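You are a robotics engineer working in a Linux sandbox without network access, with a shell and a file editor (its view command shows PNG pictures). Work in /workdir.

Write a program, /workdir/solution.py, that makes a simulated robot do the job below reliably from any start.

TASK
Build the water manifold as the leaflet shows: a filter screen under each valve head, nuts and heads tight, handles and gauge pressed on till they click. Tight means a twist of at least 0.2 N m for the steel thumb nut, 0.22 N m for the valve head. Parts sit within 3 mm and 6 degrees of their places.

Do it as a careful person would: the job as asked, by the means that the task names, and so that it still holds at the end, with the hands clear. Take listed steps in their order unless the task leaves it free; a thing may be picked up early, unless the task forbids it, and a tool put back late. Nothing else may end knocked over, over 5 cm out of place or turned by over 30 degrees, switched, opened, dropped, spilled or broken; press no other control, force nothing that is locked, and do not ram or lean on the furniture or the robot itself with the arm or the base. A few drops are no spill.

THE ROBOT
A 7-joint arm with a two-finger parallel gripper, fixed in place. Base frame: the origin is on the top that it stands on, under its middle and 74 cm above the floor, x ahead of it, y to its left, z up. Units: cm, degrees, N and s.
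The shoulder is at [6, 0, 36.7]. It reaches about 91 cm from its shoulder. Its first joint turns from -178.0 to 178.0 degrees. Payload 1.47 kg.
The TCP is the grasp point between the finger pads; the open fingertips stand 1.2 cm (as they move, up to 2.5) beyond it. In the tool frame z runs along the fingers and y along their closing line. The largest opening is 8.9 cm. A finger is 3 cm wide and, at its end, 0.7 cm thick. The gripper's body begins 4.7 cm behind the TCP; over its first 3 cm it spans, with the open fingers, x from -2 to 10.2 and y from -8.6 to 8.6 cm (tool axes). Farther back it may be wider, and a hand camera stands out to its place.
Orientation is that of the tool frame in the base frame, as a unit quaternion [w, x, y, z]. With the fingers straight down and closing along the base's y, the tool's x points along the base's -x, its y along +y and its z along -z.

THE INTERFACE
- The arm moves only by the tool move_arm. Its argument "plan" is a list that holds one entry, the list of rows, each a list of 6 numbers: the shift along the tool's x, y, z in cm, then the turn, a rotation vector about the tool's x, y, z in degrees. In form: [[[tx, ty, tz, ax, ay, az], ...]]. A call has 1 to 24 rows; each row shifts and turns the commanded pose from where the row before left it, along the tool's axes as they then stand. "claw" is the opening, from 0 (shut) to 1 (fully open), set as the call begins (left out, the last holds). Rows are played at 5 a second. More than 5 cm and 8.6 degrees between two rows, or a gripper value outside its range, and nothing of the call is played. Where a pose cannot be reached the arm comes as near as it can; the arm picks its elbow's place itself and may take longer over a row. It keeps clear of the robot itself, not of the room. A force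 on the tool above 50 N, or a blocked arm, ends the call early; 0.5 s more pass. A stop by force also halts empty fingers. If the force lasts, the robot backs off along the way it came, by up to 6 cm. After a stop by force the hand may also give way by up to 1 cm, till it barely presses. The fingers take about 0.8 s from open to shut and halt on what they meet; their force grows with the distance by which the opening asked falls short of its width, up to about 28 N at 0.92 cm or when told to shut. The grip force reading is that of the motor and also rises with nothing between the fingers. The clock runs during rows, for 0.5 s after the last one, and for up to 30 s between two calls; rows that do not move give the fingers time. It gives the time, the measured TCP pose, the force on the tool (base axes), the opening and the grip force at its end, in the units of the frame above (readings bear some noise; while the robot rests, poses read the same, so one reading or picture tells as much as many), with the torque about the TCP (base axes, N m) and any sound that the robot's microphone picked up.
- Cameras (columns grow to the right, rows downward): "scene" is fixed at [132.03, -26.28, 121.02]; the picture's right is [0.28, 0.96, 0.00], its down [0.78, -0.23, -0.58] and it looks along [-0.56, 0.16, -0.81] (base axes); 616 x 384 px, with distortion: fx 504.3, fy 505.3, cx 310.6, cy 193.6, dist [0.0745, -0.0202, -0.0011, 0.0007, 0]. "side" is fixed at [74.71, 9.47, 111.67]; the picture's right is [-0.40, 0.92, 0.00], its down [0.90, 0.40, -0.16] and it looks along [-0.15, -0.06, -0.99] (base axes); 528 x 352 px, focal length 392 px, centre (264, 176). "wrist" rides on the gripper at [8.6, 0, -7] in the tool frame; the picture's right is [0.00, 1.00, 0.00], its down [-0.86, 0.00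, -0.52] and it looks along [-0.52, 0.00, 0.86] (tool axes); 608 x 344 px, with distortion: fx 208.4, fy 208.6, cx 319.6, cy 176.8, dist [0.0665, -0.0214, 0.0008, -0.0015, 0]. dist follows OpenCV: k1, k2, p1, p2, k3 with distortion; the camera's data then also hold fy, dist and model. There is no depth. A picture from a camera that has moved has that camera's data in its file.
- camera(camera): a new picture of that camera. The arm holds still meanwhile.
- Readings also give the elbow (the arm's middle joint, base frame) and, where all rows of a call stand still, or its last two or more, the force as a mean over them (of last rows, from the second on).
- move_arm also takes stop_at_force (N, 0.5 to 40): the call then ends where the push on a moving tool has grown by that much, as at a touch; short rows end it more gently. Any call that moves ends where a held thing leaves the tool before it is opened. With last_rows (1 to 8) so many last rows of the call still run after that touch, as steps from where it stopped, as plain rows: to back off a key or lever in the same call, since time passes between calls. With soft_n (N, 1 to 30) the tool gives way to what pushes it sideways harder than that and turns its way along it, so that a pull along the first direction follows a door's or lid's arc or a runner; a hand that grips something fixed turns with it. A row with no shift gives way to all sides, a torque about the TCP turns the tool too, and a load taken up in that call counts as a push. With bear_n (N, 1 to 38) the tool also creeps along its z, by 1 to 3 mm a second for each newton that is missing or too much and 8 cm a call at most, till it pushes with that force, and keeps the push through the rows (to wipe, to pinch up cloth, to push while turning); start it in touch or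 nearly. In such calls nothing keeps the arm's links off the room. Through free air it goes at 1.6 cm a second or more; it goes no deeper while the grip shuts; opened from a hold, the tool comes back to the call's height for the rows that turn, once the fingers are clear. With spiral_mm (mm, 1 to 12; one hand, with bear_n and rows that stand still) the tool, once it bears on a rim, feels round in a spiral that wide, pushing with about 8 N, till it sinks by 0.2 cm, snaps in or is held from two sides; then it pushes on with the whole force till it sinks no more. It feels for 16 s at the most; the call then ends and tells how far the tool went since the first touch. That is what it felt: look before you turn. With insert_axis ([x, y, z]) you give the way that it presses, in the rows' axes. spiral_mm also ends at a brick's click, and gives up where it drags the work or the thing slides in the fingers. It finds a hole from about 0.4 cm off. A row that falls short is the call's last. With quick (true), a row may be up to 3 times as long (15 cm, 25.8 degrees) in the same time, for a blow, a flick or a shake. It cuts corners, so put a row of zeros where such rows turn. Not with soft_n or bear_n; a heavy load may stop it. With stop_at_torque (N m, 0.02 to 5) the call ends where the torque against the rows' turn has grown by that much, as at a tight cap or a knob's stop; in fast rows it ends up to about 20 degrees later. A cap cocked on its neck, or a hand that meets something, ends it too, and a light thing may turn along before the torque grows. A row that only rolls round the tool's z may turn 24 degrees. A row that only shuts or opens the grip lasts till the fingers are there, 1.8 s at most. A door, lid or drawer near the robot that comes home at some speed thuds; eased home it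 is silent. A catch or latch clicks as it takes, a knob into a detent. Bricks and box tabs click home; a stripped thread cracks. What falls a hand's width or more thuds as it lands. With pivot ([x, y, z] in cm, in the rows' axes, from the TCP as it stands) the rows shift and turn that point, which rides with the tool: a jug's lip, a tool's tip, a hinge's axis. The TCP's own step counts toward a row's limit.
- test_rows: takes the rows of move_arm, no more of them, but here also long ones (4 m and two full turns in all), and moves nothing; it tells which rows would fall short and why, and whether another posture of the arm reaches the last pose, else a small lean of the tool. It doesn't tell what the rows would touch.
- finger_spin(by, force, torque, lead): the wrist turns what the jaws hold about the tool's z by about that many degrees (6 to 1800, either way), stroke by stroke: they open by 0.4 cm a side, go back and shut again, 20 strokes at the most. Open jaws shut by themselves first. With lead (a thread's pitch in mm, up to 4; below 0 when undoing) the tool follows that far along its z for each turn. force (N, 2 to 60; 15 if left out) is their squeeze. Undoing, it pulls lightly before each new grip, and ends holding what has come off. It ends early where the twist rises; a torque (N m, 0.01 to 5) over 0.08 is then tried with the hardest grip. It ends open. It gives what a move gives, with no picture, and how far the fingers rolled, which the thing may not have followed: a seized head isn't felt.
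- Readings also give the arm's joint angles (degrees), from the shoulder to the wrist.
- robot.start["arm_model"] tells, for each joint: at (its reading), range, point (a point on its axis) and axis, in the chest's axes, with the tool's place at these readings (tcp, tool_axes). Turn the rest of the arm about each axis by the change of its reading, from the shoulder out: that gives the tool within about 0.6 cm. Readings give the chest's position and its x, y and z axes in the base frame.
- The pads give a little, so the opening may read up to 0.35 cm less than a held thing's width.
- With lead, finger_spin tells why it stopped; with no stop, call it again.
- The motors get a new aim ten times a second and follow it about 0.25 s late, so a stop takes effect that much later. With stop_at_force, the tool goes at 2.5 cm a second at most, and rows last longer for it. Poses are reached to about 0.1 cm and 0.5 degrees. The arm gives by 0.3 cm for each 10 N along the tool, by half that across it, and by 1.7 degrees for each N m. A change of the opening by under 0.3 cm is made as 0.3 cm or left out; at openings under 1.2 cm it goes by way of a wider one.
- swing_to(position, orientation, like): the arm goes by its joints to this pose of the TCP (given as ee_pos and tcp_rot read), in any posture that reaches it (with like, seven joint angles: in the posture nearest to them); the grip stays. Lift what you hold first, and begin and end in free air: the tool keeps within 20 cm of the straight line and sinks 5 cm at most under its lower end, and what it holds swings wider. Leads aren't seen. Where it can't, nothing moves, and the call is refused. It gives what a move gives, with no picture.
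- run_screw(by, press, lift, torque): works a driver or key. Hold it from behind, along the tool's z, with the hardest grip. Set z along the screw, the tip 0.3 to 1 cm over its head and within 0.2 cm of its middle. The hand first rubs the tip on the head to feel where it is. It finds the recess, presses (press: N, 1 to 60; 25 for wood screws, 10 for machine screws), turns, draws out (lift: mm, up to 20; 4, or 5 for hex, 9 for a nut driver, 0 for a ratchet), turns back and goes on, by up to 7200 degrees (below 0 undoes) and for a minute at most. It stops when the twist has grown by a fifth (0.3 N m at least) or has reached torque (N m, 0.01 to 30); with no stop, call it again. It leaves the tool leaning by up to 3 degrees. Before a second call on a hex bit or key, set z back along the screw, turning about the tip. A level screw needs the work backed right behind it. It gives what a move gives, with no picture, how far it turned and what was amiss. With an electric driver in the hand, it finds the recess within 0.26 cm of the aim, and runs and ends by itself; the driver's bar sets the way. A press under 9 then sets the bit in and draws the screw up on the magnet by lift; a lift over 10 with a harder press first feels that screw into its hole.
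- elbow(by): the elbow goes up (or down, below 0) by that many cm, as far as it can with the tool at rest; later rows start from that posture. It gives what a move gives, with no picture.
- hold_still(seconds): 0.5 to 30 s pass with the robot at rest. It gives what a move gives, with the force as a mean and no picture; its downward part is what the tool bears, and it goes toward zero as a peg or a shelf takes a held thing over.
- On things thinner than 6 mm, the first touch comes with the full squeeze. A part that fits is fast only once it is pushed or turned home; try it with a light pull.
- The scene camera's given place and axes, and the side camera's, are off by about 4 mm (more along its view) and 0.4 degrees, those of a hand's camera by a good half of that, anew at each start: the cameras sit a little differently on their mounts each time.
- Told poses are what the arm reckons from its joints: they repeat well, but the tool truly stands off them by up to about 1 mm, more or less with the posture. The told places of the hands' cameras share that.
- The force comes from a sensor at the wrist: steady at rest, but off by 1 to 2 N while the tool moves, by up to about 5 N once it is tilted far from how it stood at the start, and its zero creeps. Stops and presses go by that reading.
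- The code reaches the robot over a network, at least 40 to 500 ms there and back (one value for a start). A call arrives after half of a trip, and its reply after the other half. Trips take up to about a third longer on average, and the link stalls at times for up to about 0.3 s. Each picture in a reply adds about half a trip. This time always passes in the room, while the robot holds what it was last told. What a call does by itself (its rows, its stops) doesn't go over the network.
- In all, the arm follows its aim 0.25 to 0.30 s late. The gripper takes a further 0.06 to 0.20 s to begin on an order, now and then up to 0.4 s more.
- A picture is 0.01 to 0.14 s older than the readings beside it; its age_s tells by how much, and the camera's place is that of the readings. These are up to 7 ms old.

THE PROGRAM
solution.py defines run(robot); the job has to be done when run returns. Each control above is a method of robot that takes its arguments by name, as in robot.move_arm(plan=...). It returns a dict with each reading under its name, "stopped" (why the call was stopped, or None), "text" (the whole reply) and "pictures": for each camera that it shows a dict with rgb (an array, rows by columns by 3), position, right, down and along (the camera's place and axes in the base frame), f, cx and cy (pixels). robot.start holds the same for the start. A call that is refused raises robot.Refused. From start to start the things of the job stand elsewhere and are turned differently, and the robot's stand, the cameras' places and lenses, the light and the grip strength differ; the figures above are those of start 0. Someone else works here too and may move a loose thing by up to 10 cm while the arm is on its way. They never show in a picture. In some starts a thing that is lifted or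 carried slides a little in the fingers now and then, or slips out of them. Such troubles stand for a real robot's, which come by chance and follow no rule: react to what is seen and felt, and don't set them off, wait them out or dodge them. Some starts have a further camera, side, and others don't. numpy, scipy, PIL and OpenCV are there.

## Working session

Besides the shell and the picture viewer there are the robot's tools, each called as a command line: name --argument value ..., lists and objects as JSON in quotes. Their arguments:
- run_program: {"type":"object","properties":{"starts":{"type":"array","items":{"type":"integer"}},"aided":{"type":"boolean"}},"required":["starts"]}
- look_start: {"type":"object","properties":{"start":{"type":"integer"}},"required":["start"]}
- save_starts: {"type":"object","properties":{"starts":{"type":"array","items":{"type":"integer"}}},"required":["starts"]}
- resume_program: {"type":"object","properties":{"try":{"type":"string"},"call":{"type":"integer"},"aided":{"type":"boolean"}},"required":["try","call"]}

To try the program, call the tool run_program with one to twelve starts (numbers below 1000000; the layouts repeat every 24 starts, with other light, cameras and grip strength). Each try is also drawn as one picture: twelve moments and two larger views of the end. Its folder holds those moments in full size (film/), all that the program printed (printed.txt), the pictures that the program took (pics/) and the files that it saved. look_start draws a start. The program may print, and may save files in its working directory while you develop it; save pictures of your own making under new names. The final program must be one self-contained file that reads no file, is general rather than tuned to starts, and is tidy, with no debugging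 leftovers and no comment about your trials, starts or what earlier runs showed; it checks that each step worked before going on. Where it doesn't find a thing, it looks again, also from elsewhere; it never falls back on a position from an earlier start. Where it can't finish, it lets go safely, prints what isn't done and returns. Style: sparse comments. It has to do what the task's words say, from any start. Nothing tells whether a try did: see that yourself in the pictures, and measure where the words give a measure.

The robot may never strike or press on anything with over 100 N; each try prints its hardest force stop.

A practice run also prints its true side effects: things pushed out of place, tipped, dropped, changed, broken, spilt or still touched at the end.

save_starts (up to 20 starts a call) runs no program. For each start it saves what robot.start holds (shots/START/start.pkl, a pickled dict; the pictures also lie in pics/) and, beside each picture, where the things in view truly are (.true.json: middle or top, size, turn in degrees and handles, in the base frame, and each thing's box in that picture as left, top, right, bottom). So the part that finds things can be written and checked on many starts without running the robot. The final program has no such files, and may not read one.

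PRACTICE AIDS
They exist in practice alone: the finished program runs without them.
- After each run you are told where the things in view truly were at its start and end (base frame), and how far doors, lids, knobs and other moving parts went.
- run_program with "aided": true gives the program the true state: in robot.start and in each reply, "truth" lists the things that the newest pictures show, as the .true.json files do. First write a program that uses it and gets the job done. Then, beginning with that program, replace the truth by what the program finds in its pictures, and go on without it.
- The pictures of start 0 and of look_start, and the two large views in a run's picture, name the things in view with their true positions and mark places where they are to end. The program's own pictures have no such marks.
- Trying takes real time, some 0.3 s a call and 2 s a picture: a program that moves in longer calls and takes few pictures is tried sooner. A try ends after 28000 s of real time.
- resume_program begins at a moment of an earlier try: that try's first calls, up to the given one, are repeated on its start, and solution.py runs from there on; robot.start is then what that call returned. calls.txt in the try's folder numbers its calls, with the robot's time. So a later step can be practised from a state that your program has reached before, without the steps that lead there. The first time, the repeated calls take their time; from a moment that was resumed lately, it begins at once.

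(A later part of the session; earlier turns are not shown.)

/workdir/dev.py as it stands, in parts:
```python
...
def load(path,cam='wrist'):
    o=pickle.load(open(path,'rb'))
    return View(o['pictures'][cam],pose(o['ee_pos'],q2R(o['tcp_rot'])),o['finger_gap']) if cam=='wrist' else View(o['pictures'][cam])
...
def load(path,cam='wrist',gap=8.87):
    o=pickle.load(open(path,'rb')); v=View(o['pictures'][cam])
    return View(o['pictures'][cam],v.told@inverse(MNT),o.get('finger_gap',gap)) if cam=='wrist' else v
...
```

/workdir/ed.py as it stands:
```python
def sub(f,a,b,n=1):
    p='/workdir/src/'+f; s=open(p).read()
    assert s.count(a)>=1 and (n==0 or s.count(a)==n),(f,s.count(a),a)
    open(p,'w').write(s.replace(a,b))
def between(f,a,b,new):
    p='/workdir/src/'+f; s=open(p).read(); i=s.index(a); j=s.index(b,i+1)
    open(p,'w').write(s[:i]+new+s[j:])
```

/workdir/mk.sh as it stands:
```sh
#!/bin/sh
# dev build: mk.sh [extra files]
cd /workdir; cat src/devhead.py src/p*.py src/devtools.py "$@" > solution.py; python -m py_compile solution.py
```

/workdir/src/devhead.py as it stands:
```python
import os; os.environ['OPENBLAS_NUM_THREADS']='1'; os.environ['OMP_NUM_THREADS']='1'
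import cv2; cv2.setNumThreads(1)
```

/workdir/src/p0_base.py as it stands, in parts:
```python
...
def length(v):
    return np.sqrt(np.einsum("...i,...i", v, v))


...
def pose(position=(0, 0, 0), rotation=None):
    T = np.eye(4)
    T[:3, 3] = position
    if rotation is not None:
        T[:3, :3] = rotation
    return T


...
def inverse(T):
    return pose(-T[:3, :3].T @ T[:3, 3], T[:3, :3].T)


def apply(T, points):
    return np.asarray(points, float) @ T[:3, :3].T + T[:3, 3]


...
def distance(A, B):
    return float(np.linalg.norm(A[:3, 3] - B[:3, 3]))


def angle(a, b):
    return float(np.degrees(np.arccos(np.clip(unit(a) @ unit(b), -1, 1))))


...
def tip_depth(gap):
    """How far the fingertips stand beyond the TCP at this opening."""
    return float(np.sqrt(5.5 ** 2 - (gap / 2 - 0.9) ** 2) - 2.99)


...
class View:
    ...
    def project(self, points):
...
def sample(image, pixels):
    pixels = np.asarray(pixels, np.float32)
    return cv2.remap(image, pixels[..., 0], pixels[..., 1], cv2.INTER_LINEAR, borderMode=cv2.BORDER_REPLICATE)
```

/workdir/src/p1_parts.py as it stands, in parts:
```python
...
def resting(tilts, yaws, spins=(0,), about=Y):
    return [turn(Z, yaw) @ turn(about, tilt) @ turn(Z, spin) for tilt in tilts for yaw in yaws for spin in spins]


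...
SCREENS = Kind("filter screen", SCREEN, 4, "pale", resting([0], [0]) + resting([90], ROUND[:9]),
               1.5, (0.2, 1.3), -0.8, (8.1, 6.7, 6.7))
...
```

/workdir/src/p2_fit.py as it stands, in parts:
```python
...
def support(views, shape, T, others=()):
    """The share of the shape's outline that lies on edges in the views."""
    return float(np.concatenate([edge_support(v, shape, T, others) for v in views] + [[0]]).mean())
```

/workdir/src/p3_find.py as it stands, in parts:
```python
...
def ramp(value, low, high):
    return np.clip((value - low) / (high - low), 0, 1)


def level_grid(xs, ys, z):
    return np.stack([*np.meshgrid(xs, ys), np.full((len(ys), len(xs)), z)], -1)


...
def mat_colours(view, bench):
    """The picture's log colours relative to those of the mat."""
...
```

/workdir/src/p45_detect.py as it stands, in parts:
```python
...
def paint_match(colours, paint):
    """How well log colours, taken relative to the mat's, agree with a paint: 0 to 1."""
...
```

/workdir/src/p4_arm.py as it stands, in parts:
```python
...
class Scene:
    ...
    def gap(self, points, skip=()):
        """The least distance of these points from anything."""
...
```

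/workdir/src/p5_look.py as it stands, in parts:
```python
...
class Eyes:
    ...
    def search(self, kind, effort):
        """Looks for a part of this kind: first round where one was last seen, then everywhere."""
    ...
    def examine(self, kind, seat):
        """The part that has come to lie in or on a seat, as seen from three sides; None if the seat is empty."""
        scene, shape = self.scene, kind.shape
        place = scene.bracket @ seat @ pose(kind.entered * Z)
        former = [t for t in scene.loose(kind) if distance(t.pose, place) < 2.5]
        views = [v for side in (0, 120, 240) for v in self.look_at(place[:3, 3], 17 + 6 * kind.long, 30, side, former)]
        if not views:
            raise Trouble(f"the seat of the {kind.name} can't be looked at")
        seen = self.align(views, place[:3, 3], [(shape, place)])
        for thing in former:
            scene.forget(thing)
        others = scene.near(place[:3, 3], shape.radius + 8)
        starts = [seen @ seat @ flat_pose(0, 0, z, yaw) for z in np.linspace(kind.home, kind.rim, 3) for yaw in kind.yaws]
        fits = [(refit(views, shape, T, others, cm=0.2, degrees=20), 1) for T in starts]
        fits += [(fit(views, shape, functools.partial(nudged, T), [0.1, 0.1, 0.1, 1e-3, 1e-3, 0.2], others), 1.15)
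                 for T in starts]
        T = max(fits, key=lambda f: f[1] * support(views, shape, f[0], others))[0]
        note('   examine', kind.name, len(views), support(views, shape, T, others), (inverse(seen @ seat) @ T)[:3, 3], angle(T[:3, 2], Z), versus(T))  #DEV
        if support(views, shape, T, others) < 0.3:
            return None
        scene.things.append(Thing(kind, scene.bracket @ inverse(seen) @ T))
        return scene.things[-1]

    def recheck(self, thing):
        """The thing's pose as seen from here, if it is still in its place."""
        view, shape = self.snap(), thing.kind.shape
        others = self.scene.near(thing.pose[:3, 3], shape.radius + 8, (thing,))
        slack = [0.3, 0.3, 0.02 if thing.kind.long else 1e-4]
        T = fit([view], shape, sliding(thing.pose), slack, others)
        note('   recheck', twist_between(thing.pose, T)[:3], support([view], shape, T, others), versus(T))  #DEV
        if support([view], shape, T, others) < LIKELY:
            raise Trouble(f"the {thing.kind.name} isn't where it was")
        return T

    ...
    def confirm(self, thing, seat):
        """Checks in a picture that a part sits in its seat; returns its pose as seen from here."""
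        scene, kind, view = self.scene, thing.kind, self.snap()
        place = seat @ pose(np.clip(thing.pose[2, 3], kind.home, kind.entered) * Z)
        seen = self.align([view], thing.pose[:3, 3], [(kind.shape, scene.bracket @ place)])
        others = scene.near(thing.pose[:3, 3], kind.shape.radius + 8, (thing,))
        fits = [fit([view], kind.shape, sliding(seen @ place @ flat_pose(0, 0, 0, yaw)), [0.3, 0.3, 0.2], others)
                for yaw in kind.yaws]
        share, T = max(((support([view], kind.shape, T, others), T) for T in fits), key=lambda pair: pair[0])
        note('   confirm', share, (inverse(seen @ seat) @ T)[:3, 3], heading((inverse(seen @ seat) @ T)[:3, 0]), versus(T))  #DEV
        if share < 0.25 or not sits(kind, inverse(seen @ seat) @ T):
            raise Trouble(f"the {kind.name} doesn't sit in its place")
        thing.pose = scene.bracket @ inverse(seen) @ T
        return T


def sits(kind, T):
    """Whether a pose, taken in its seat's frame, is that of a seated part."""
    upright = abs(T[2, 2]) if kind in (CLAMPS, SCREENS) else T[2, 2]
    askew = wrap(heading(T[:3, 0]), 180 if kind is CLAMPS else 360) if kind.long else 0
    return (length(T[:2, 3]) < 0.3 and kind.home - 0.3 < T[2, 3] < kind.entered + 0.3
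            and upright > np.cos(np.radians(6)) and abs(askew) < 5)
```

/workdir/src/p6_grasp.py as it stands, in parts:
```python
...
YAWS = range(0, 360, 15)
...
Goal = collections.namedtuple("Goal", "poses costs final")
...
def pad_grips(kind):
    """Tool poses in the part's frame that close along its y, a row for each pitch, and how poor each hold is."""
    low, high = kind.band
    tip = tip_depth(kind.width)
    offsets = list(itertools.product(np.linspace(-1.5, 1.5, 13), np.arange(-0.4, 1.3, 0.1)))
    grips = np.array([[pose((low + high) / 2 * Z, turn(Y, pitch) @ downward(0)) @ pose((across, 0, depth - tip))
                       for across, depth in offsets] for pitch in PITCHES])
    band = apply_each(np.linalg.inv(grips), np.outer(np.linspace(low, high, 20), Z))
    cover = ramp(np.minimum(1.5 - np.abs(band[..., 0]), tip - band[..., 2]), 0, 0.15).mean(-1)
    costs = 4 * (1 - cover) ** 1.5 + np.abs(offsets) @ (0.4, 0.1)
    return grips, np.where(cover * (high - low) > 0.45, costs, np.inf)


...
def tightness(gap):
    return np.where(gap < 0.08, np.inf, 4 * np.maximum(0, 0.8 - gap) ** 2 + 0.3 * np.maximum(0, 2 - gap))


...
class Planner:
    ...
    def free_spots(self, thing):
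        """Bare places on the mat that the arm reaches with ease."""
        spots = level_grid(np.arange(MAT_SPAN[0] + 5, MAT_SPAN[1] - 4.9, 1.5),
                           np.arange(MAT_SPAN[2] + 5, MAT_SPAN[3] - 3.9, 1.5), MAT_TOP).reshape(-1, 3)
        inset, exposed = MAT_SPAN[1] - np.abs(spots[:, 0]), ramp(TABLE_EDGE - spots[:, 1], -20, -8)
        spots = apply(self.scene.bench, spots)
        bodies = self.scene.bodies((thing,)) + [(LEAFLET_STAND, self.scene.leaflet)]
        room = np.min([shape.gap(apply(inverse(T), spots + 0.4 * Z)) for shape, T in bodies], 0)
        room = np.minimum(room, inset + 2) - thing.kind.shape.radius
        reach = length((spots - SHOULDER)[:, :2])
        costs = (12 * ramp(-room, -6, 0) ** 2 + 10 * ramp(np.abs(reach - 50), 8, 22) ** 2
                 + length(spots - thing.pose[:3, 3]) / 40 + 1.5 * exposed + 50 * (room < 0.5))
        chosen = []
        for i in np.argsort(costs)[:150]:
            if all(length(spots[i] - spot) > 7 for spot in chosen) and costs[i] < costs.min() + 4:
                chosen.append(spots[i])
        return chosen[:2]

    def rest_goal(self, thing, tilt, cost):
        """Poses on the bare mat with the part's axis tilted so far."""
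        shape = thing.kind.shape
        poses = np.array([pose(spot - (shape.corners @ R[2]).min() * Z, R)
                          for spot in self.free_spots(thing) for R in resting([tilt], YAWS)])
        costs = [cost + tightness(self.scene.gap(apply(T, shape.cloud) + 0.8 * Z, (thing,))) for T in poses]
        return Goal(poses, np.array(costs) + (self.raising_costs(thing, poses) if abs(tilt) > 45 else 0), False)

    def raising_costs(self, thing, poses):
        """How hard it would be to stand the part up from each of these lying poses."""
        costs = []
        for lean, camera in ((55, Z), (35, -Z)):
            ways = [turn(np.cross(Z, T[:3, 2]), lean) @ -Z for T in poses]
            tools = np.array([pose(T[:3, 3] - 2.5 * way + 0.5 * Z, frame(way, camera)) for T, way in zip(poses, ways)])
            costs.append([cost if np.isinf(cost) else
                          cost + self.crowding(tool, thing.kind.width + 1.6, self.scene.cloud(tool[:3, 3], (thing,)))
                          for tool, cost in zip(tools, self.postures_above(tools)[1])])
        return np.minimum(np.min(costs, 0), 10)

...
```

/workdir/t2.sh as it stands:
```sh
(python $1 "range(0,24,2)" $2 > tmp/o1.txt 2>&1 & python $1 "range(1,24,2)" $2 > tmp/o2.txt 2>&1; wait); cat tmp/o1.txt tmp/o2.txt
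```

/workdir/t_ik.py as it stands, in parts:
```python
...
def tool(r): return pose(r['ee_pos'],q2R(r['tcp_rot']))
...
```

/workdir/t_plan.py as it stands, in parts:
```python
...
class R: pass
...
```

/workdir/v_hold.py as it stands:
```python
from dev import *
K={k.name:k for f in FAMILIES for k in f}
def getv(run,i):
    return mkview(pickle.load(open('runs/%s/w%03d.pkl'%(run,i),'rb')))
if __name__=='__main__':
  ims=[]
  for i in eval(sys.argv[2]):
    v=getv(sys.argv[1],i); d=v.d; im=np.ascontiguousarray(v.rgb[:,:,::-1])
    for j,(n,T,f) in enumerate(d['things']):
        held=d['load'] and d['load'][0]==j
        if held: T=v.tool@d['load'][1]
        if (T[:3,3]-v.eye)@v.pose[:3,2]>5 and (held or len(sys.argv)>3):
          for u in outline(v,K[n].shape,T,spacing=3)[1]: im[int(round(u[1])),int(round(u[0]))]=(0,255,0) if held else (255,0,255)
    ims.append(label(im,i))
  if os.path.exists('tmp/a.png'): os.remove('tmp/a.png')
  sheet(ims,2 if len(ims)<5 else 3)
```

```bash
cd /workdir && cat > tmp/e.py <<'E'
from ed import *
f='p5_look.py'
sub(f,'''        if support(views, shape, T, others) < 0.3:
            return None
''','''        if support(views, shape, T, others) < 0.3 or self.port_empty(views, kind, T):
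            return None
''')
sub(f,'''        if share < 0.25 or not sits(kind, inverse(seen @ seat) @ T):''','''        if share < 0.25 or self.port_empty([view], kind, T) or not sits(kind, inverse(seen @ seat) @ T):''')
sub(f,'''    def recheck(self''','''    def port_empty(self, views, kind, T):
        """A bare port has much the outline of a screen in it, but not its white top."""
        top = T[:3, 3] + 1.3 * T[:3, 2] + level_grid(*[(-0.3, 0, 0.3)] * 2, 0)
        colours = [sample(mat_colours(v, self.scene.bench), v.project(top)) for v in views]
        return kind is SCREENS and paint_match(np.array(colours), "white").mean() < 0.5

    def recheck(self''')
E
PYTHONPATH=. python tmp/e.py; for f in runs/01[78]*/log.txt runs/023*/log.txt; do grep -B3 -A4 "slipped" $f | sed "s|^|$(echo $f | cut -d/ -f2) |; s/  */ /g" | cut -c1-190; done; grep -h "hold True" runs/02[23]*/log.txt | sed 's/  */ /g' | cut -c1-150 | head -30
```

```text
017_start3 149 recheck [-0.01 0.01 0. ] 0.41 e head [0.01 0. 0.03] tilt 0/0
017_start3 149 lower 0.03 [-0.07 -0.02] t 1541.6 B [ 34.97 -13.06 4.29] F [0.5, -0.1, -0.6] gap 6.0 
017_start3 149 shut t 1543.7 B [ 34.93 -13.05 4.27] F [1.0, -0.8, -0.5] gap 3.12 
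017_start3 149 TROUBLE the valve head slipped out of the fingers t 1545.3 B [ 35.03 -13.03 9.32] F [0.3, -0.1, -0.7] gap 0.0 stopped in row 4: the held thing left the tool
017_start3 149 search valve head 0
017_start3 156 inspect valve head 4 0.28 0.39 valve head e head [-0.07 0.11 0.05] tilt 0/0
017_start3 156 plan 1.08 final tilt 0.0 open 6.0 at [ 34.95 -13.1 3.67] 0.0
017_start3 157 recheck [0.03 0.04 0. ] 0.4 e head [-0.1 0.07 0.03] tilt 0/0
018_start15 113 shut t 1244.5 B [ 36.94 -10.78 4.49] F [0.1, 0.0, 0.8] gap 3.6 
018_start15 113 lifted t 1246.2 B [ 36.91 -10.77 9.48] F [0.1, 0.1, 0.7] gap 2.28 stopped in row 5: the held thing left the tool
018_start15 114 hold False slip [ 0. -0.07] -2.03 sup 0.09 0.03 px 0.92 true ?
018_start15 114 TROUBLE the valve head slipped out of the fingers t 1251.0 B [-21.84 6.96 9.33] F [-0.5, -0.6, 0.5] gap 0.0 
018_start15 114 search valve head 0
018_start15 117 search valve head 1
018_start15 130 inspect valve head 2 3.65 0.62 valve head e head [-0.06 -0.03 0. ] tilt 108/110
018_start15 130 plan 14.56 90.0 tilt 4.99 open 6.0 at [ 37.92 -11.32 2.6 ] 109.99
018_start21 111 shut t 1233.0 B [ 28.22 -16.2 4.3 ] F [0.0, -0.8, -0.1] gap 3.6 
018_start21 111 lifted t 1234.6 B [ 28.27 -16.14 9.32] F [-0.6, -1.1, -0.7] gap 2.35 stopped in row 5: the held thing left the tool
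018_start21 112 hold False slip [-0.04 -0. ] -4.22 sup 0.12 0.03 px 1.68 true ?
018_start21 112 TROUBLE the valve head slipped out of the fingers t 1239.7 B [28.98 -6.89 9.24] F [-0.2, -1.0, 0.3] gap 0.0 
018_start21 114 inspect valve head 2 1.83 0.54 valve head e head [0.03 0.07 0.05] tilt 90/90
018_start21 114 plan 14.28 12.0 tilt 26.82 open 6.0 at [ 44.54 -10.33 1.55] 90.0
018_start21 115 recheck [-0.01 0.02 0. ] 0.49 e head [0.04 0.05 0.05] tilt 90/90
018_start21 115 lower -0.05 [-0.03 0.04] t 1264.2 B [ 45.01 -10.86 3.68] F [-0.6, -1.4, 0.5] gap 6.05 
018_start7 79 shut t 867.6 B [ 7.82 11.69 4.36] F [-0.7, 0.8, 0.2] gap 3.61 
018_start7 79 lifted t 869.5 B [ 7.82 11.68 9.4 ] F [-0.5, 0.2, -1.2] gap 3.61 
018_start7 80 hold False slip [0.03 0.05] 1.07 sup 0.65 0.16 px 1.08 true e head [ 0.03 -0.02 -0.02] tilt 90/90
018_start7 80 TROUBLE the valve head slipped out of the fingers t 881.0 B [-20.99 0.49 9.62] F [-0.3, 0.6, -0.2] gap 0.0 stopped in row 21: the held thing left the tool
018_start7 82 inspect valve head 2 0.69 0.51 valve head e head [-0.01 0.08 0.05] tilt 90/90
018_start7 82 plan 9.78 0.0 tilt 45.0 open 6.0 at [19.69 -8.93 2.75] 90.0
018_start7 83 recheck [0.08 0.06 0. ] 0.47 e head [-0.08 0.02 0.05] tilt 90/90
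018_start7 83 lower 0.05 [-0.01 0.01] t 902.3 B [19.45 -9.61 4.39] F [-0.3, 0.1, 0.1] gap 6.01 
018_start9 96 recheck [-0.04 -0.12 0. ] 0.43 e head [ 0.04 -0.08 0.16] tilt 90/90
018_start9 96 lower 0.04 [ 0.02 -0.02] t 975.6 B [31.32 -5.66 4.56] F [0.0, -0.5, 1.1] gap 5.96 
018_start9 96 shut t 977.4 B [31.31 -5.66 4.56] F [0.1, -0.4, 0.9] gap 3.59 
018_start9 96 TROUBLE the valve head slipped out of the fingers t 978.7 B [31.4 -5.7 9.49] F [-0.3, -0.3, 1.6] gap 0.0 stopped in row 4: the held thing left the tool
018_start9 98 inspect valve head 2 1.18 0.51 valve head e head [ 0.03 -0.12 0.17] tilt 90/90
018_start9 98 plan 11.04 12.0 tilt 30.0 open 6.0 at [35.95 1.62 2.63] 90.0
018_start9 99 recheck [-0.02 0.01 0. ] 0.44 e head [ 0.05 -0.12 0.17] tilt 90/90
018_start9 99 lower 0.04 [-0.02 -0.03] t 1002.2 B [35.86 1.61 4.43] F [0.0, -0.2, 1.1] gap 5.96 
023_start16 188 recheck [-0.01 0.01 0. ] 0.49 e head [ 0.04 -0.03 -0. ] tilt 90/90
023_start16 188 lower 0.05 [0.02 0.04] t 1576.4 B [39.88 4.36 5.09] F [1.0, 0.7, -0.1] gap 5.97 
023_start16 188 shut t 1578.0 B [39.86 4.36 5.25] F [0.1, -1.2, 9.0] gap 3.36 
023_start16 188 TROUBLE the valve head slipped out of the fingers t 1578.9 B [39.85 4.34 8.19] F [0.8, 0.7, -0.4] gap 0.0 stopped in row 3: the held thing left the tool
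023_start16 190 inspect valve head 2 4.44 0.59 valve head e head [ 0.02 -0.03 -0.02] tilt 123/123
023_start16 190 plan 13.36 90.0 tilt 2.77 open 6.0 at [ 42.03 -20.3 1.62] 122.77
023_start16 191 recheck [ 0.01 -0.02 0. ] 0.64 e head [ 0.01 -0.01 -0.02] tilt 123/123
023_start16 191 lower -0.01 [-0.02 -0.02] t 1594.6 B [ 41.7 -19.63 4.06] F [0.8, 0.7, -0.3] gap 5.97 
 34 hold True slip [0.11 0.11] 2.27 sup 0.29 0.09 px 2.25 true mp bar [ 0.21 -0.03 0.16] tilt 8/10
105 hold True slip [-0.14 -0.01] 1.2 sup 0.5 0.11 px 1.96 true mb nut [-0.04 -0.02 -0.03] tilt 1/0
129 hold True slip [-0.14 -0.08] -1.52 sup 0.16 0.48 px 2.77 true mb nut [-0.06 0.03 -0.14] tilt 0/0
 53 hold True slip [-0.14 -0.06] 0.89 sup 0.18 0.43 px 2.59 true mb nut [-0.09 -0.06 -0.07] tilt 0/0
 62 hold True slip [-0.13 0. ] 0.84 sup 0.45 0.19 px 1.62 true mb nut [ 0. 0.02 -0.05] tilt 0/0
112 hold True slip [-0.1 -0.03] 0.59 sup 0.46 0.11 px 1.62 true mb nut [-0.07 -0.04 -0.02] tilt 0/0
 43 hold True slip [-0.25 0.12] -1.99 sup 0.41 0.08 px 1.69 true mb nut [-0.08 -0.04 -0.05] tilt 1/0
 59 hold True slip [-0.19 0.07] -2.58 sup 0.45 0.11 px 1.7 true mb nut [-0.09 -0.01 -0.06] tilt 0/0
 82 hold True slip [-0.16 -0.02] 0.63 sup 0.44 0.24 px 2.27 true mb nut [-0.08 0.02 -0.2 ] tilt 0/0
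111 hold True slip [-0.21 0.07] -2.38 sup 0.43 0.08 px 1.88 true mb nut [-0.05 -0.01 -0.06] tilt 1/0
 49 hold True slip [-0.13 0.01] -1.53 sup 0.59 0.1 px 1.62 true mb nut [-0.01 -0.01 0.01] tilt 0/0
 70 hold True slip [-0.11 -0.1 ] -1.49 sup 0.11 0.54 px 2.59 true mb nut [-0.02 -0.01 -0.18] tilt 0/0
107 hold True slip [-0.18 0.06] 0.77 sup 0.54 0.1 px 1.65 true mb nut [-0.05 0.04 -0.07] tilt 0/0
111 hold True slip [-0.18 0.01] 1.47 sup 0.53 0.14 px 2.09 true mb nut [-0.13 0.01 -0.01] tilt 1/0
 29 hold True slip [-0.32 0.69] 4.19 sup 0.66 0.14 px 3.17 true mp bar [0.03 0.02 0.05] tilt 0/0
 78 hold True slip [-0.18 -0.04] 0.74 sup 0.25 0.45 px 2.66 true mb nut [-0.16 0.04 -0.06] tilt 0/0
 89 hold True slip [-0.14 -0.01] 0.54 sup 0.56 0.09 px 1.84 true mb nut [-0.08 0.03 -0.07] tilt 0/0
 63 hold True slip [-0.17 0.01] -2.59 sup 0.45 0.14 px 1.94 true mb nut [-0.11 0. -0.01] tilt 1/0
 72 hold True slip [-0.18 0.03] -1.55 sup 0.44 0.09 px 1.85 true mb nut [-0.06 -0.01 -0.07] tilt 1/0
120 hold True slip [-0.2 -0.02] -0.82 sup 0.22 0.3 px 2.67 true mb nut [-0.03 -0.01 -0.09] tilt 0/0
 55 hold True slip [-0.16 -0.03] -1.56 sup 0.38 0.27 px 2.5 true mb nut [-0.05 0.03 -0.09] tilt 1/0
120 hold True slip [-0.13 -0.02] 1.3 sup 0.61 0.08 px 1.85 true mb nut [-0.05 -0.03 -0.16] tilt 0/0
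 41 hold True slip [0.03 0.28] -1.06 sup 0.03 0.58 px 3.67 true mb nut [0.07 0.04 0.32] tilt 0/0
 70 hold True slip [-0.07 0.31] -1.6 sup 0.22 0.4 px 2.78 true mb nut [-0.11 0.02 0.37] tilt 1/0
 79 hold True slip [-0.12 -0.01] 0.98 sup 0.59 0.1 px 1.68 true mb nut [-0.05 0.04 -0.14] tilt 0/0
 60 hold True slip [-0.13 -0.04] -0.39 sup 0.72 0.1 px 2.17 true mb nut [-0.04 -0.07 -0.09] tilt 0/0
 72 hold True slip [-0.13 -0.02] -0.07 sup 0.6 0.08 px 1.95 true mb nut [ 0.05 0.02 -0.14] tilt 1/0
 17 hold True slip [0.07 0.05] -0.54 sup 0.31 0.1 px 1.65 true er bar [ 0. -0.57 -0.54] tilt 0/0
 34 hold True slip [0.17 0.15] -0.22 sup 0.46 0.11 px 3.69 true mp bar [0.11 0.03 0.24] tilt 0/0
 82 hold True slip [-0.06 -0.12] 1.05 sup 0.2 0.41 px 2.19 true mb nut [-0.07 -0.08 -0.05] tilt 0/0
```

```bash
cd /workdir && cat t_ik.py | head -20; cat > t15.py <<'E'
from v_hold import *
import re
np.set_printoptions(precision=2,suppress=True,linewidth=200)
def trace(run):
    out=[]; f=open(f'runs/{run}/trace.pkl','rb')
    while True:
        try: out.append(pickle.load(f))
        except EOFError: return out
rows=[]
for f in sorted(glob.glob(sys.argv[1])):
    run=f.split('/')[1]; L=open(f).readlines(); tr=None
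    for n,l in enumerate(L):
        w=l.split()
        if w[1]=='==': step=int(w[3])
        if w[1]=='shut' and 10<=step<14:
            v=getv(run,int(w[0])); B=v.d['bracket']
            p=apply(B,np.array(re.search(r'B \[(.*?)\]',l)[1].split(),float)); tool=pose(p,v.tool[:3,:3])
            T=min((T for k,T,_ in v.d['things'] if k=='valve head'),key=lambda T:distance(T,tool)); h=inverse(tool)@T
            band=apply(h,[(0,0,-2.45),(0,0,-.2)]); tip=tip_depth(3.6)
            nxt=''.join(itertools.takewhile(lambda s:'released' not in s and 'inspect' not in s,L[n+1:n+9]))
            gaps=re.findall(r'gap ([\d.]+)',l+nxt)[:3]
            rows.append(('slipped' in nxt,round(angle(T[:3,2],Z)),round(angle(tool[:3,2],-Z)),run,w[0],'x',band[:,0],'depth',tip-band[:,2],gaps))
for r in sorted(rows,key=lambda r:r[:3]):
    if r[0] or r[1]>20 : print(*r)
print(len(rows),sum(r[1]<=20 for r in rows))
E
python t15.py 'runs/0[12][783]*/log.txt' | sed 's/  */ /g'
```

```text
from dev import *
np.set_printoptions(suppress=True,linewidth=200,precision=1)
def trace(run):
    out=[]; f=open('runs/%s/trace.pkl'%run,'rb')
    while True:
        try: out.append(pickle.load(f))
        except EOFError: return out
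def tool(r): return pose(r['ee_pos'],q2R(r['tcp_rot']))
if __name__=='__main__':
  st=pickle.load(open('runs/019_start4/start.pkl','rb')); kin=Kinematics(st); prev=st; data=[]
  for n,name,k,r in trace('019_start4'):
    if name=='move_arm': data.append((np.array(prev['joint angles']),k['plan'][0],np.array(r['joint angles'])))
    if 'joint angles' in r: prev=r
  def sim(q,rows,sub=1):
    T=kin.forward(q)[0][0]
    for row in rows:
        N=T@pose(row[:3],cv2.Rodrigues(np.radians(row[3:]))[0])
        for P in straight(T,N,5/sub,9/sub): q=kin.solve(P,q,swivel=1)[0][0]
        T=N
    return q
False 77 10 018_start15 89 x [-1.37 0.7 ] depth [-0.18 0.69] ['3.6', '3.6', '3.6']
False 79 26 018_start22 118 x [-1.71 0.09] depth [-0.33 1.02] ['3.6', '3.6', '3.6']
False 89 52 018_start15 101 x [ 0.7 -0.68] depth [-0.99 0.79] ['3.6', '3.6', '3.6']
False 90 0 023_start16 214 x [-1.52 0.73] depth [0.25 0.25] ['3.59', '3.59', '3.59']
False 90 15 018_start11 92 x [ 1.46 -0.72] depth [-0.06 0.52] ['3.6', '3.6', '3.6']
False 90 15 018_start11 111 x [ 1.42 -0.75] depth [0.81 0.23] ['3.6', '3.6', '3.6']
False 90 22 017_start0 80 x [-1.41 0.67] depth [-0.18 0.68] ['3.6', '3.6', '3.6']
False 90 22 017_start0 92 x [ 1.32 -0.76] depth [-0.11 0.75] ['3.6', '3.6', '3.6']
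False 90 22 018_start14 104 x [-1.33 0.75] depth [-0.21 0.65] ['3.6', '3.6', '3.6']
False 90 22 023_start18 152 x [-1.37 0.71] depth [-0.18 0.68] ['3.61', '3.61', '3.61']
False 90 23 017_start0 104 x [ 1.31 -0.76] depth [-0.19 0.68] ['3.6', '3.6', '3.6']
False 90 23 018_start21 87 x [-1.39 0.68] depth [-0.14 0.73] ['3.6', '3.6', '3.6']
False 90 23 018_start21 99 x [-1.41 0.67] depth [-0.17 0.69] ['3.6', '3.6', '3.6']
False 90 23 023_start18 219 x [-1.5 0.58] depth [-0.18 0.68] ['3.61', '3.61', '3.61']
False 90 27 018_start21 115 x [-1.03 1.05] depth [-0.62 0.24] ['3.29', '3.19', '3.17']
False 90 30 017_start10 113 x [-1.9 0.04] depth [-0.37 0.76] ['3.6', '3.6', '3.6']
False 90 30 017_start6 90 x [-1.57 0.38] depth [-0.46 0.67] ['3.59', '3.59', '3.59']
False 90 30 018_start23 113 x [-1.51 0.44] depth [-0.44 0.68] ['3.6', '3.6', '3.6']
False 90 30 018_start7 102 x [-1.34 0.61] depth [-0.2 0.92] ['3.61', '3.61', '3.61']
False 90 30 018_start8 99 x [-1.42 0.53] depth [-0.33 0.79] ['3.6', '3.6', '3.6']
False 90 30 018_start9 82 x [-1.46 0.49] depth [-0.32 0.8 ] ['3.59', '3.59', '3.59']
False 90 30 018_start9 99 x [-1.3 0.66] depth [-0.37 0.74] ['3.59', '3.59', '3.59']
False 90 30 018_start9 113 x [-1.7 0.25] depth [-0.6 0.53] ['3.59', '3.59', '3.59']
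False 90 30 023_start12 179 x [ 1.31 -0.63] depth [-0.31 0.82] ['3.6', '3.6', '3.6']
False 90 37 017_start3 107 x [-1.51 0.28] depth [-0.57 0.79] ['3.6', '3.6', '3.6']
False 90 37 017_start6 78 x [ 1.25 -0.53] depth [-0.48 0.89] ['3.59', '3.59', '3.59']
False 90 37 017_start6 114 x [-1.52 0.27] depth [-0.68 0.69] ['3.59', '3.59', '3.59']
False 90 37 018_start11 116 x [ 1.43 -0.35] depth [-0.68 0.69] ['3.6', '3.6', '3.6']
False 90 37 018_start14 92 x [-1.42 0.37] depth [-0.7 0.67] ['3.6', '3.6', '3.6']
False 90 37 018_start14 116 x [-1.42 0.37] depth [-0.57 0.8 ] ['3.6', '3.6', '3.6']
False 90 37 018_start14 128 x [-1.45 0.34] depth [-0.61 0.75] ['3.6', '3.6', '3.6']
False 90 37 018_start23 101 x [-1.52 0.27] depth [-0.7 0.66] ['3.6', '3.6', '3.6']
False 90 37 018_start8 111 x [-1.42 0.36] depth [-0.66 0.71] ['3.6', '3.6', '3.6']
False 90 37 023_start12 153 x [-1.53 0.26] depth [-0.61 0.76] ['3.6', '3.6', '3.6']
False 90 37 023_start18 184 x [ 1.42 -0.37] depth [-0.69 0.68] ['3.61', '3.61', '3.61']
False 90 38 017_start10 77 x [-1.44 0.34] depth [-0.67 0.71] ['3.6', '3.6', '3.6']
False 90 38 017_start10 101 x [-1.56 0.21] depth [-0.67 0.71] ['3.6', '3.6', '3.6']
False 90 38 017_start3 93 x [-1.42 0.37] depth [-0.67 0.7 ] ['3.6', '3.6', '3.6']
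False 90 38 017_start6 102 x [-1.48 0.3 ] depth [-0.7 0.67] ['3.59', '3.59', '3.59']
False 90 38 018_start15 136 x [-1.4 0.39] depth [-0.72 0.65] ['3.6', '3.6', '3.6']
False 90 38 018_start22 94 x [-1.42 0.36] depth [-0.64 0.73] ['3.6', '3.6', '3.6']
False 90 38 018_start22 106 x [-1.32 0.46] depth [-0.73 0.65] ['3.6', '3.6', '3.6']
False 90 38 018_start23 89 x [-1.48 0.3 ] depth [-0.74 0.64] ['3.6', '3.6', '3.6']
False 90 38 018_start7 156 x [-1.49 0.28] depth [-0.68 0.7 ] ['3.61', '3.61', '3.61']
False 90 38 023_start12 171 x [ 1.23 -0.55] depth [-0.47 0.91] ['3.6', '3.6', '3.6']
False 90 38 023_start16 170 x [ 1.41 -0.37] depth [-0.54 0.83] ['3.59', '3.59', '3.59']
False 90 38 023_start18 174 x [-1.29 0.49] depth [-0.55 0.82] ['3.61', '3.61', '3.61']
False 90 40 017_start3 121 x [ 0.26 -1.53] depth [-0.82 0.54] ['3.36', '3.16', '3.16']
False 90 45 017_start3 142 x [-1.09 0.51] depth [-0.93 0.65] ['3.6', '3.6', '3.6']
False 90 45 018_start11 80 x [-1.05 0.54] depth [-0.89 0.7 ] ['3.6', '3.6', '3.6']
False 90 45 018_start15 77 x [-1.2 0.39] depth [-0.87 0.72] ['3.6', '3.6', '3.6']
False 90 45 018_start22 82 x [-1.08 0.51] depth [-0.77 0.82] ['3.6', '3.6', '3.6']
False 90 45 018_start7 83 x [-1.07 0.52] depth [-0.97 0.62] ['3.61', '3.61', '3.61']
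False 90 45 018_start7 88 x [-1.11 0.48] depth [-0.92 0.67] ['3.61', '3.61', '3.61']
False 90 45 018_start7 95 x [-1.03 0.56] depth [-0.88 0.71] ['3.61', '3.61', '3.61']
False 90 45 018_start7 123 x [-1.1 0.49] depth [-0.92 0.67] ['3.61', '3.61', '3.61']
False 90 52 018_start8 87 x [ 0.92 -0.45] depth [-0.93 0.85] ['3.6', '3.6', '3.6']
False 90 52 023_start12 210 x [ 0.71 -0.66] depth [-1.04 0.74] ['3.6', '3.6', '3.6']
False 90 53 017_start10 89 x [ 0.65 -0.71] depth [-0.97 0.82] ['3.6', '3.6', '3.6']
False 90 53 023_start16 196 x [-0.66 0.71] depth [-1.06 0.72] ['3.59', '3.59', '3.59']
False 90 53 023_start16 219 x [-0.96 0.41] depth [-1.06 0.72] ['3.59', '3.59', '3.59']
False 107 32 023_start16 152 x [-1.4 0.77] depth [0.01 0.59] ['3.59', '3.59', '3.59']
False 108 41 018_start8 128 x [-1.32 0.76] depth [-0.14 0.73] ['3.6', '3.6', '3.6']
False 109 41 018_start21 127 x [-1.4 0.68] depth [-0.24 0.62] ['3.6', '3.6', '3.6']
False 109 42 018_start9 127 x [-1.32 0.76] depth [-0.19 0.68] ['3.59', '3.59', '3.59']
False 110 5 018_start15 131 x [-1.41 0.76] depth [0.72 0.14] ['3.6', '3.6', '3.6']
False 110 10 018_start7 151 x [-1.3 0.65] depth [1.25 0.13] ['3.61', '3.61', '3.61']
False 110 15 018_start8 123 x [-1.45 0.72] depth [0.8 0.22] ['3.44', '3.44', '3.44']
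False 110 50 017_start0 116 x [ 1.31 -0.63] depth [-0.43 0.7 ] ['3.6', '3.6', '3.6']
False 123 2 023_start16 191 x [-1.28 0.66] depth [1.27 0.13] ['3.44', '3.44', '3.44']
False 125 12 017_start3 135 x [-1.38 0.7 ] depth [1.05 0.19] ['3.48', '3.48', '3.48']
True 0 0 017_start3 149 x [0.06 0.06] depth [-0.61 1.64] ['3.12', '0.0']
True 90 0 023_start16 188 x [-1.5 0.75] depth [-0.01 -0.01] ['3.36', '0.0']
True 90 23 018_start9 96 x [-1.42 0.66] depth [-0.24 0.63] ['3.59', '0.0']
True 90 30 018_start15 113 x [-1.38 0.57] depth [-0.33 0.79] ['3.6', '2.28', '0.0']
True 90 38 018_start21 111 x [-1.51 0.27] depth [-0.68 0.7 ] ['3.6', '2.35', '0.0']
True 90 38 018_start7 79 x [ 1.14 -0.64] depth [-0.51 0.87] ['3.61', '3.61', '0.0']
144 68
```

```bash
cd /workdir && cat t_plan.py; sh t2.sh t_plan.py 9.5 > tmp/plan_before.txt; cat > tmp/e.py <<'E'
from ed import *
f='p6_grasp.py'
sub(f,'''    cover = ramp(np.minimum(1.5 - np.abs(band[..., 0]), tip - band[..., 2]), 0, 0.15).mean(-1)
    costs = 4 * (1 - cover) ** 1.5 + np.abs(offsets) @ (0.4, 0.1)
''','''    margin = np.minimum(1.5 - np.abs(band[..., 0]), tip - band[..., 2])
    cover = ramp(margin, 0, 0.15).mean(-1)
    costs = 4 * (1 - cover) ** 1.5 + 2 * ramp(-margin.max(-1), -0.9, 0) ** 2 + np.abs(offsets) @ (0.4, 0.1)
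''')
between(f,'        chosen = []\n        for i in np.argsort(costs)[:150]','    def raising_costs','''        chosen = []
        for ranking, most in ((costs, 2), (costs + 9 * self.crosses(thing, spots), 3)):
            for i in np.argsort(ranking)[:150]:
                if len(chosen) < most and costs[i] < costs.min() + 4 and all(length(spots[i] - s) > 7 for s in chosen):
                    chosen.append(spots[i])
        return chosen

    def crosses(self, thing, spots):
        """For each spot, whether the part's way there leads over the bracket."""
        ways = apply(inverse(self.scene.bracket), np.linspace(thing.pose[:3, 3], spots, 20))
        return (np.abs(ways[..., :2]) < (13.5, 9.5)).all(-1).any(0)

    def rest_goal(self, thing, tilt, cost):
        """Poses on the bare mat with the part's axis tilted so far."""
        shape = thing.kind.shape
        poses = np.array([pose(spot - (shape.corners @ R[2]).min() * Z, R)
                          for spot in self.free_spots(thing) for R in resting([tilt], YAWS)])
        costs = cost + 1.5 * self.crosses(thing, poses[:, :3, 3])
        costs += [tightness(self.scene.gap(apply(T, shape.cloud) + 0.8 * Z, (thing,))) for T in poses]
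        return Goal(poses, costs + (self.raising_costs(thing, poses) if abs(tilt) > 45 else 0), False)

''')
E
PYTHONPATH=. python tmp/e.py; tail -50 tmp/plan_before.txt | cut -c1-200
```

```text
from t_det import *
K={k.name:k for f in FAMILIES for k in f}
class R: pass
SEATS=[(HOT,0,BAR_Y),(COLD,0,-BAR_Y)]+[(k,x,0) for k in(CLAMPS,NUTS) for x in(STUD_X,-STUD_X)]+[(k,x,y) for k in(SCREENS,HEADS) for y in(BAR_Y,-BAR_Y) for x in(PORT_X,-PORT_X)]+[(k,x,y) for k,y in((REDS,BAR_Y),(BLUES,-BAR_Y)) for x in(PORT_X,-PORT_X)]+[(GAUGES,0,-BAR_Y)]
def world(L):
    d=pickle.load(open(f'tmp/det{L}.pkl','rb')); sc=Scene(); sc.bench=sc.bracket=d['bench']; sc.leaflet=d['leaflet']; sc.things=[Thing(K[n],T) for n,T,_ in d['things']]
    r=R(); r.start=pickle.load(open(f'shots/{L}/start.pkl','rb')); arm=Arm(r,sc); return sc,arm,Planner(arm,sc)
if __name__=='__main__':
  for L in eval(sys.argv[1]):
    sc,arm,pl=world(L); t0=time.time(); out=[]; n=0
    for kind,x,y in SEATS:
        seat=sc.bracket@flat_pose(x,y,0,90*(kind is CLAMPS))
        c=sorted([t for t in sc.of(kind) if not t.fitted],key=lambda t:length(t.pose[:3,3]))
        if not c: continue
        t=c[0]
        for st in range(4):
            s='%s r%.0f t%.0f'%(kind.name,length((t.pose[:3,3]-SHOULDER)[:2]),angle(t.pose[:3,2],Z)); n+=1
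            try: g=pl.plan(t,seat)
            except Trouble as e: out.append(s+' NONE'); break
            p=pl.placing(t,g.hold,g.goal,g.joints); arm.load=(t,g.hold); ok=arm.route(g.joints,p.joints,kind.width) is not None; arm.load=None
            if not ok: pickle.dump((g.joints,p.joints),open(f'tmp/nr{L}.pkl','wb'))
            gc=np.min(g.goal.costs)
            if g.cost-gc>float(sys.argv[2]) or not ok or gc>10: out.append(s+' c%.1f g%d tilt%.0f/%.0f roll%.0f op%.1f'%(g.cost-gc,round(angle(p.pose[:3,2],Z)),angle(g.tool[:3,2],-Z),angle((p.pose@inverse(g.hold))[:3,2],-Z),90-angle(g.tool[:3,1],Z),g.opening-kind.width)+' NOROUTE'*(not ok))
            t.pose=p.pose
            if g.goal.final: break
        t.pose=seat@pose((0,0,kind.home)); t.fitted=True
    print(L,n,'%.0fs'%(time.time()-t0),' | '.join(out))
0 24 20s 
2 21 8s valve head r71 t90 c1.6 g90 tilt23/23 roll0 op2.4
4 25 15s valve head r21 t90 c2.3 g90 tilt8/7 roll0 op2.4 | valve head r32 t90 c9.6 g0 tilt23/68 roll-0 op2.4
6 23 12s 
8 26 18s thumb nut r66 t180 c10.1 g90 tilt68/23 roll-0 op2.4 | valve head r45 t108 c2.5 g90 tilt3/15 roll-0 op2.4
10 23 13s 
12 23 14s 
14 26 15s thumb nut r75 t90 c2.0 g90 tilt15/0 roll15 op2.4
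16 25 15s valve head r29 t90 c1.3 g90 tilt0/0 roll-0 op2.4 | valve head r53 t127 c0.8 g90 tilt7/30 roll-0 op2.4
18 23 16s 
20 26 15s valve head r42 t110 c1.4 g90 tilt3/23 roll-0 op2.4 | valve head r54 t110 c1.0 g90 tilt5/15 roll0 op2.4
22 24 15s 
1 27 24s valve head r15 t130 c6.3 g112 tilt38/53 roll23 op1.6
3 25 13s valve head r55 t132 c1.1 g90 tilt4/38 roll-0 op2.4
5 24 17s 
7 23 11s 
9 24 13s 
11 23 10s valve head r20 t90 c2.5 g90 tilt15/15 roll0 op2.4
13 24 14s valve head r46 t106 c1.5 g90 tilt23/7 roll0 op2.4
15 23 16s 
17 24 14s 
19 25 14s valve head r32 t90 c0.9 g90 tilt8/8 roll0 op2.4 | valve head r37 t110 c2.5 g90 tilt25/0 roll14 op2.4
21 27 18s thumb nut r67 t89 c0.4 g90 tilt1/0 roll0 op2.4
23 23 14s 
```

```bash
cd /workdir && sh t2.sh t_plan.py 9.5 > tmp/plan_after.txt; grep -c -E "NONE|NOROUTE|Error" tmp/plan_before.txt tmp/plan_after.txt; grep -E "NONE|NOROUTE|Error" tmp/plan_after.txt | cut -c1-200; wc -l tmp/plan_*.txt
```

```text
tmp/plan_before.txt:0
tmp/plan_after.txt:0
  24 tmp/plan_after.txt
  24 tmp/plan_before.txt
  48 total
```

```bash
cd /workdir && ./mk.sh && rm -rf runs/022_start{5,7,13,17,19,1}/pics
```

```text
(no output)
```

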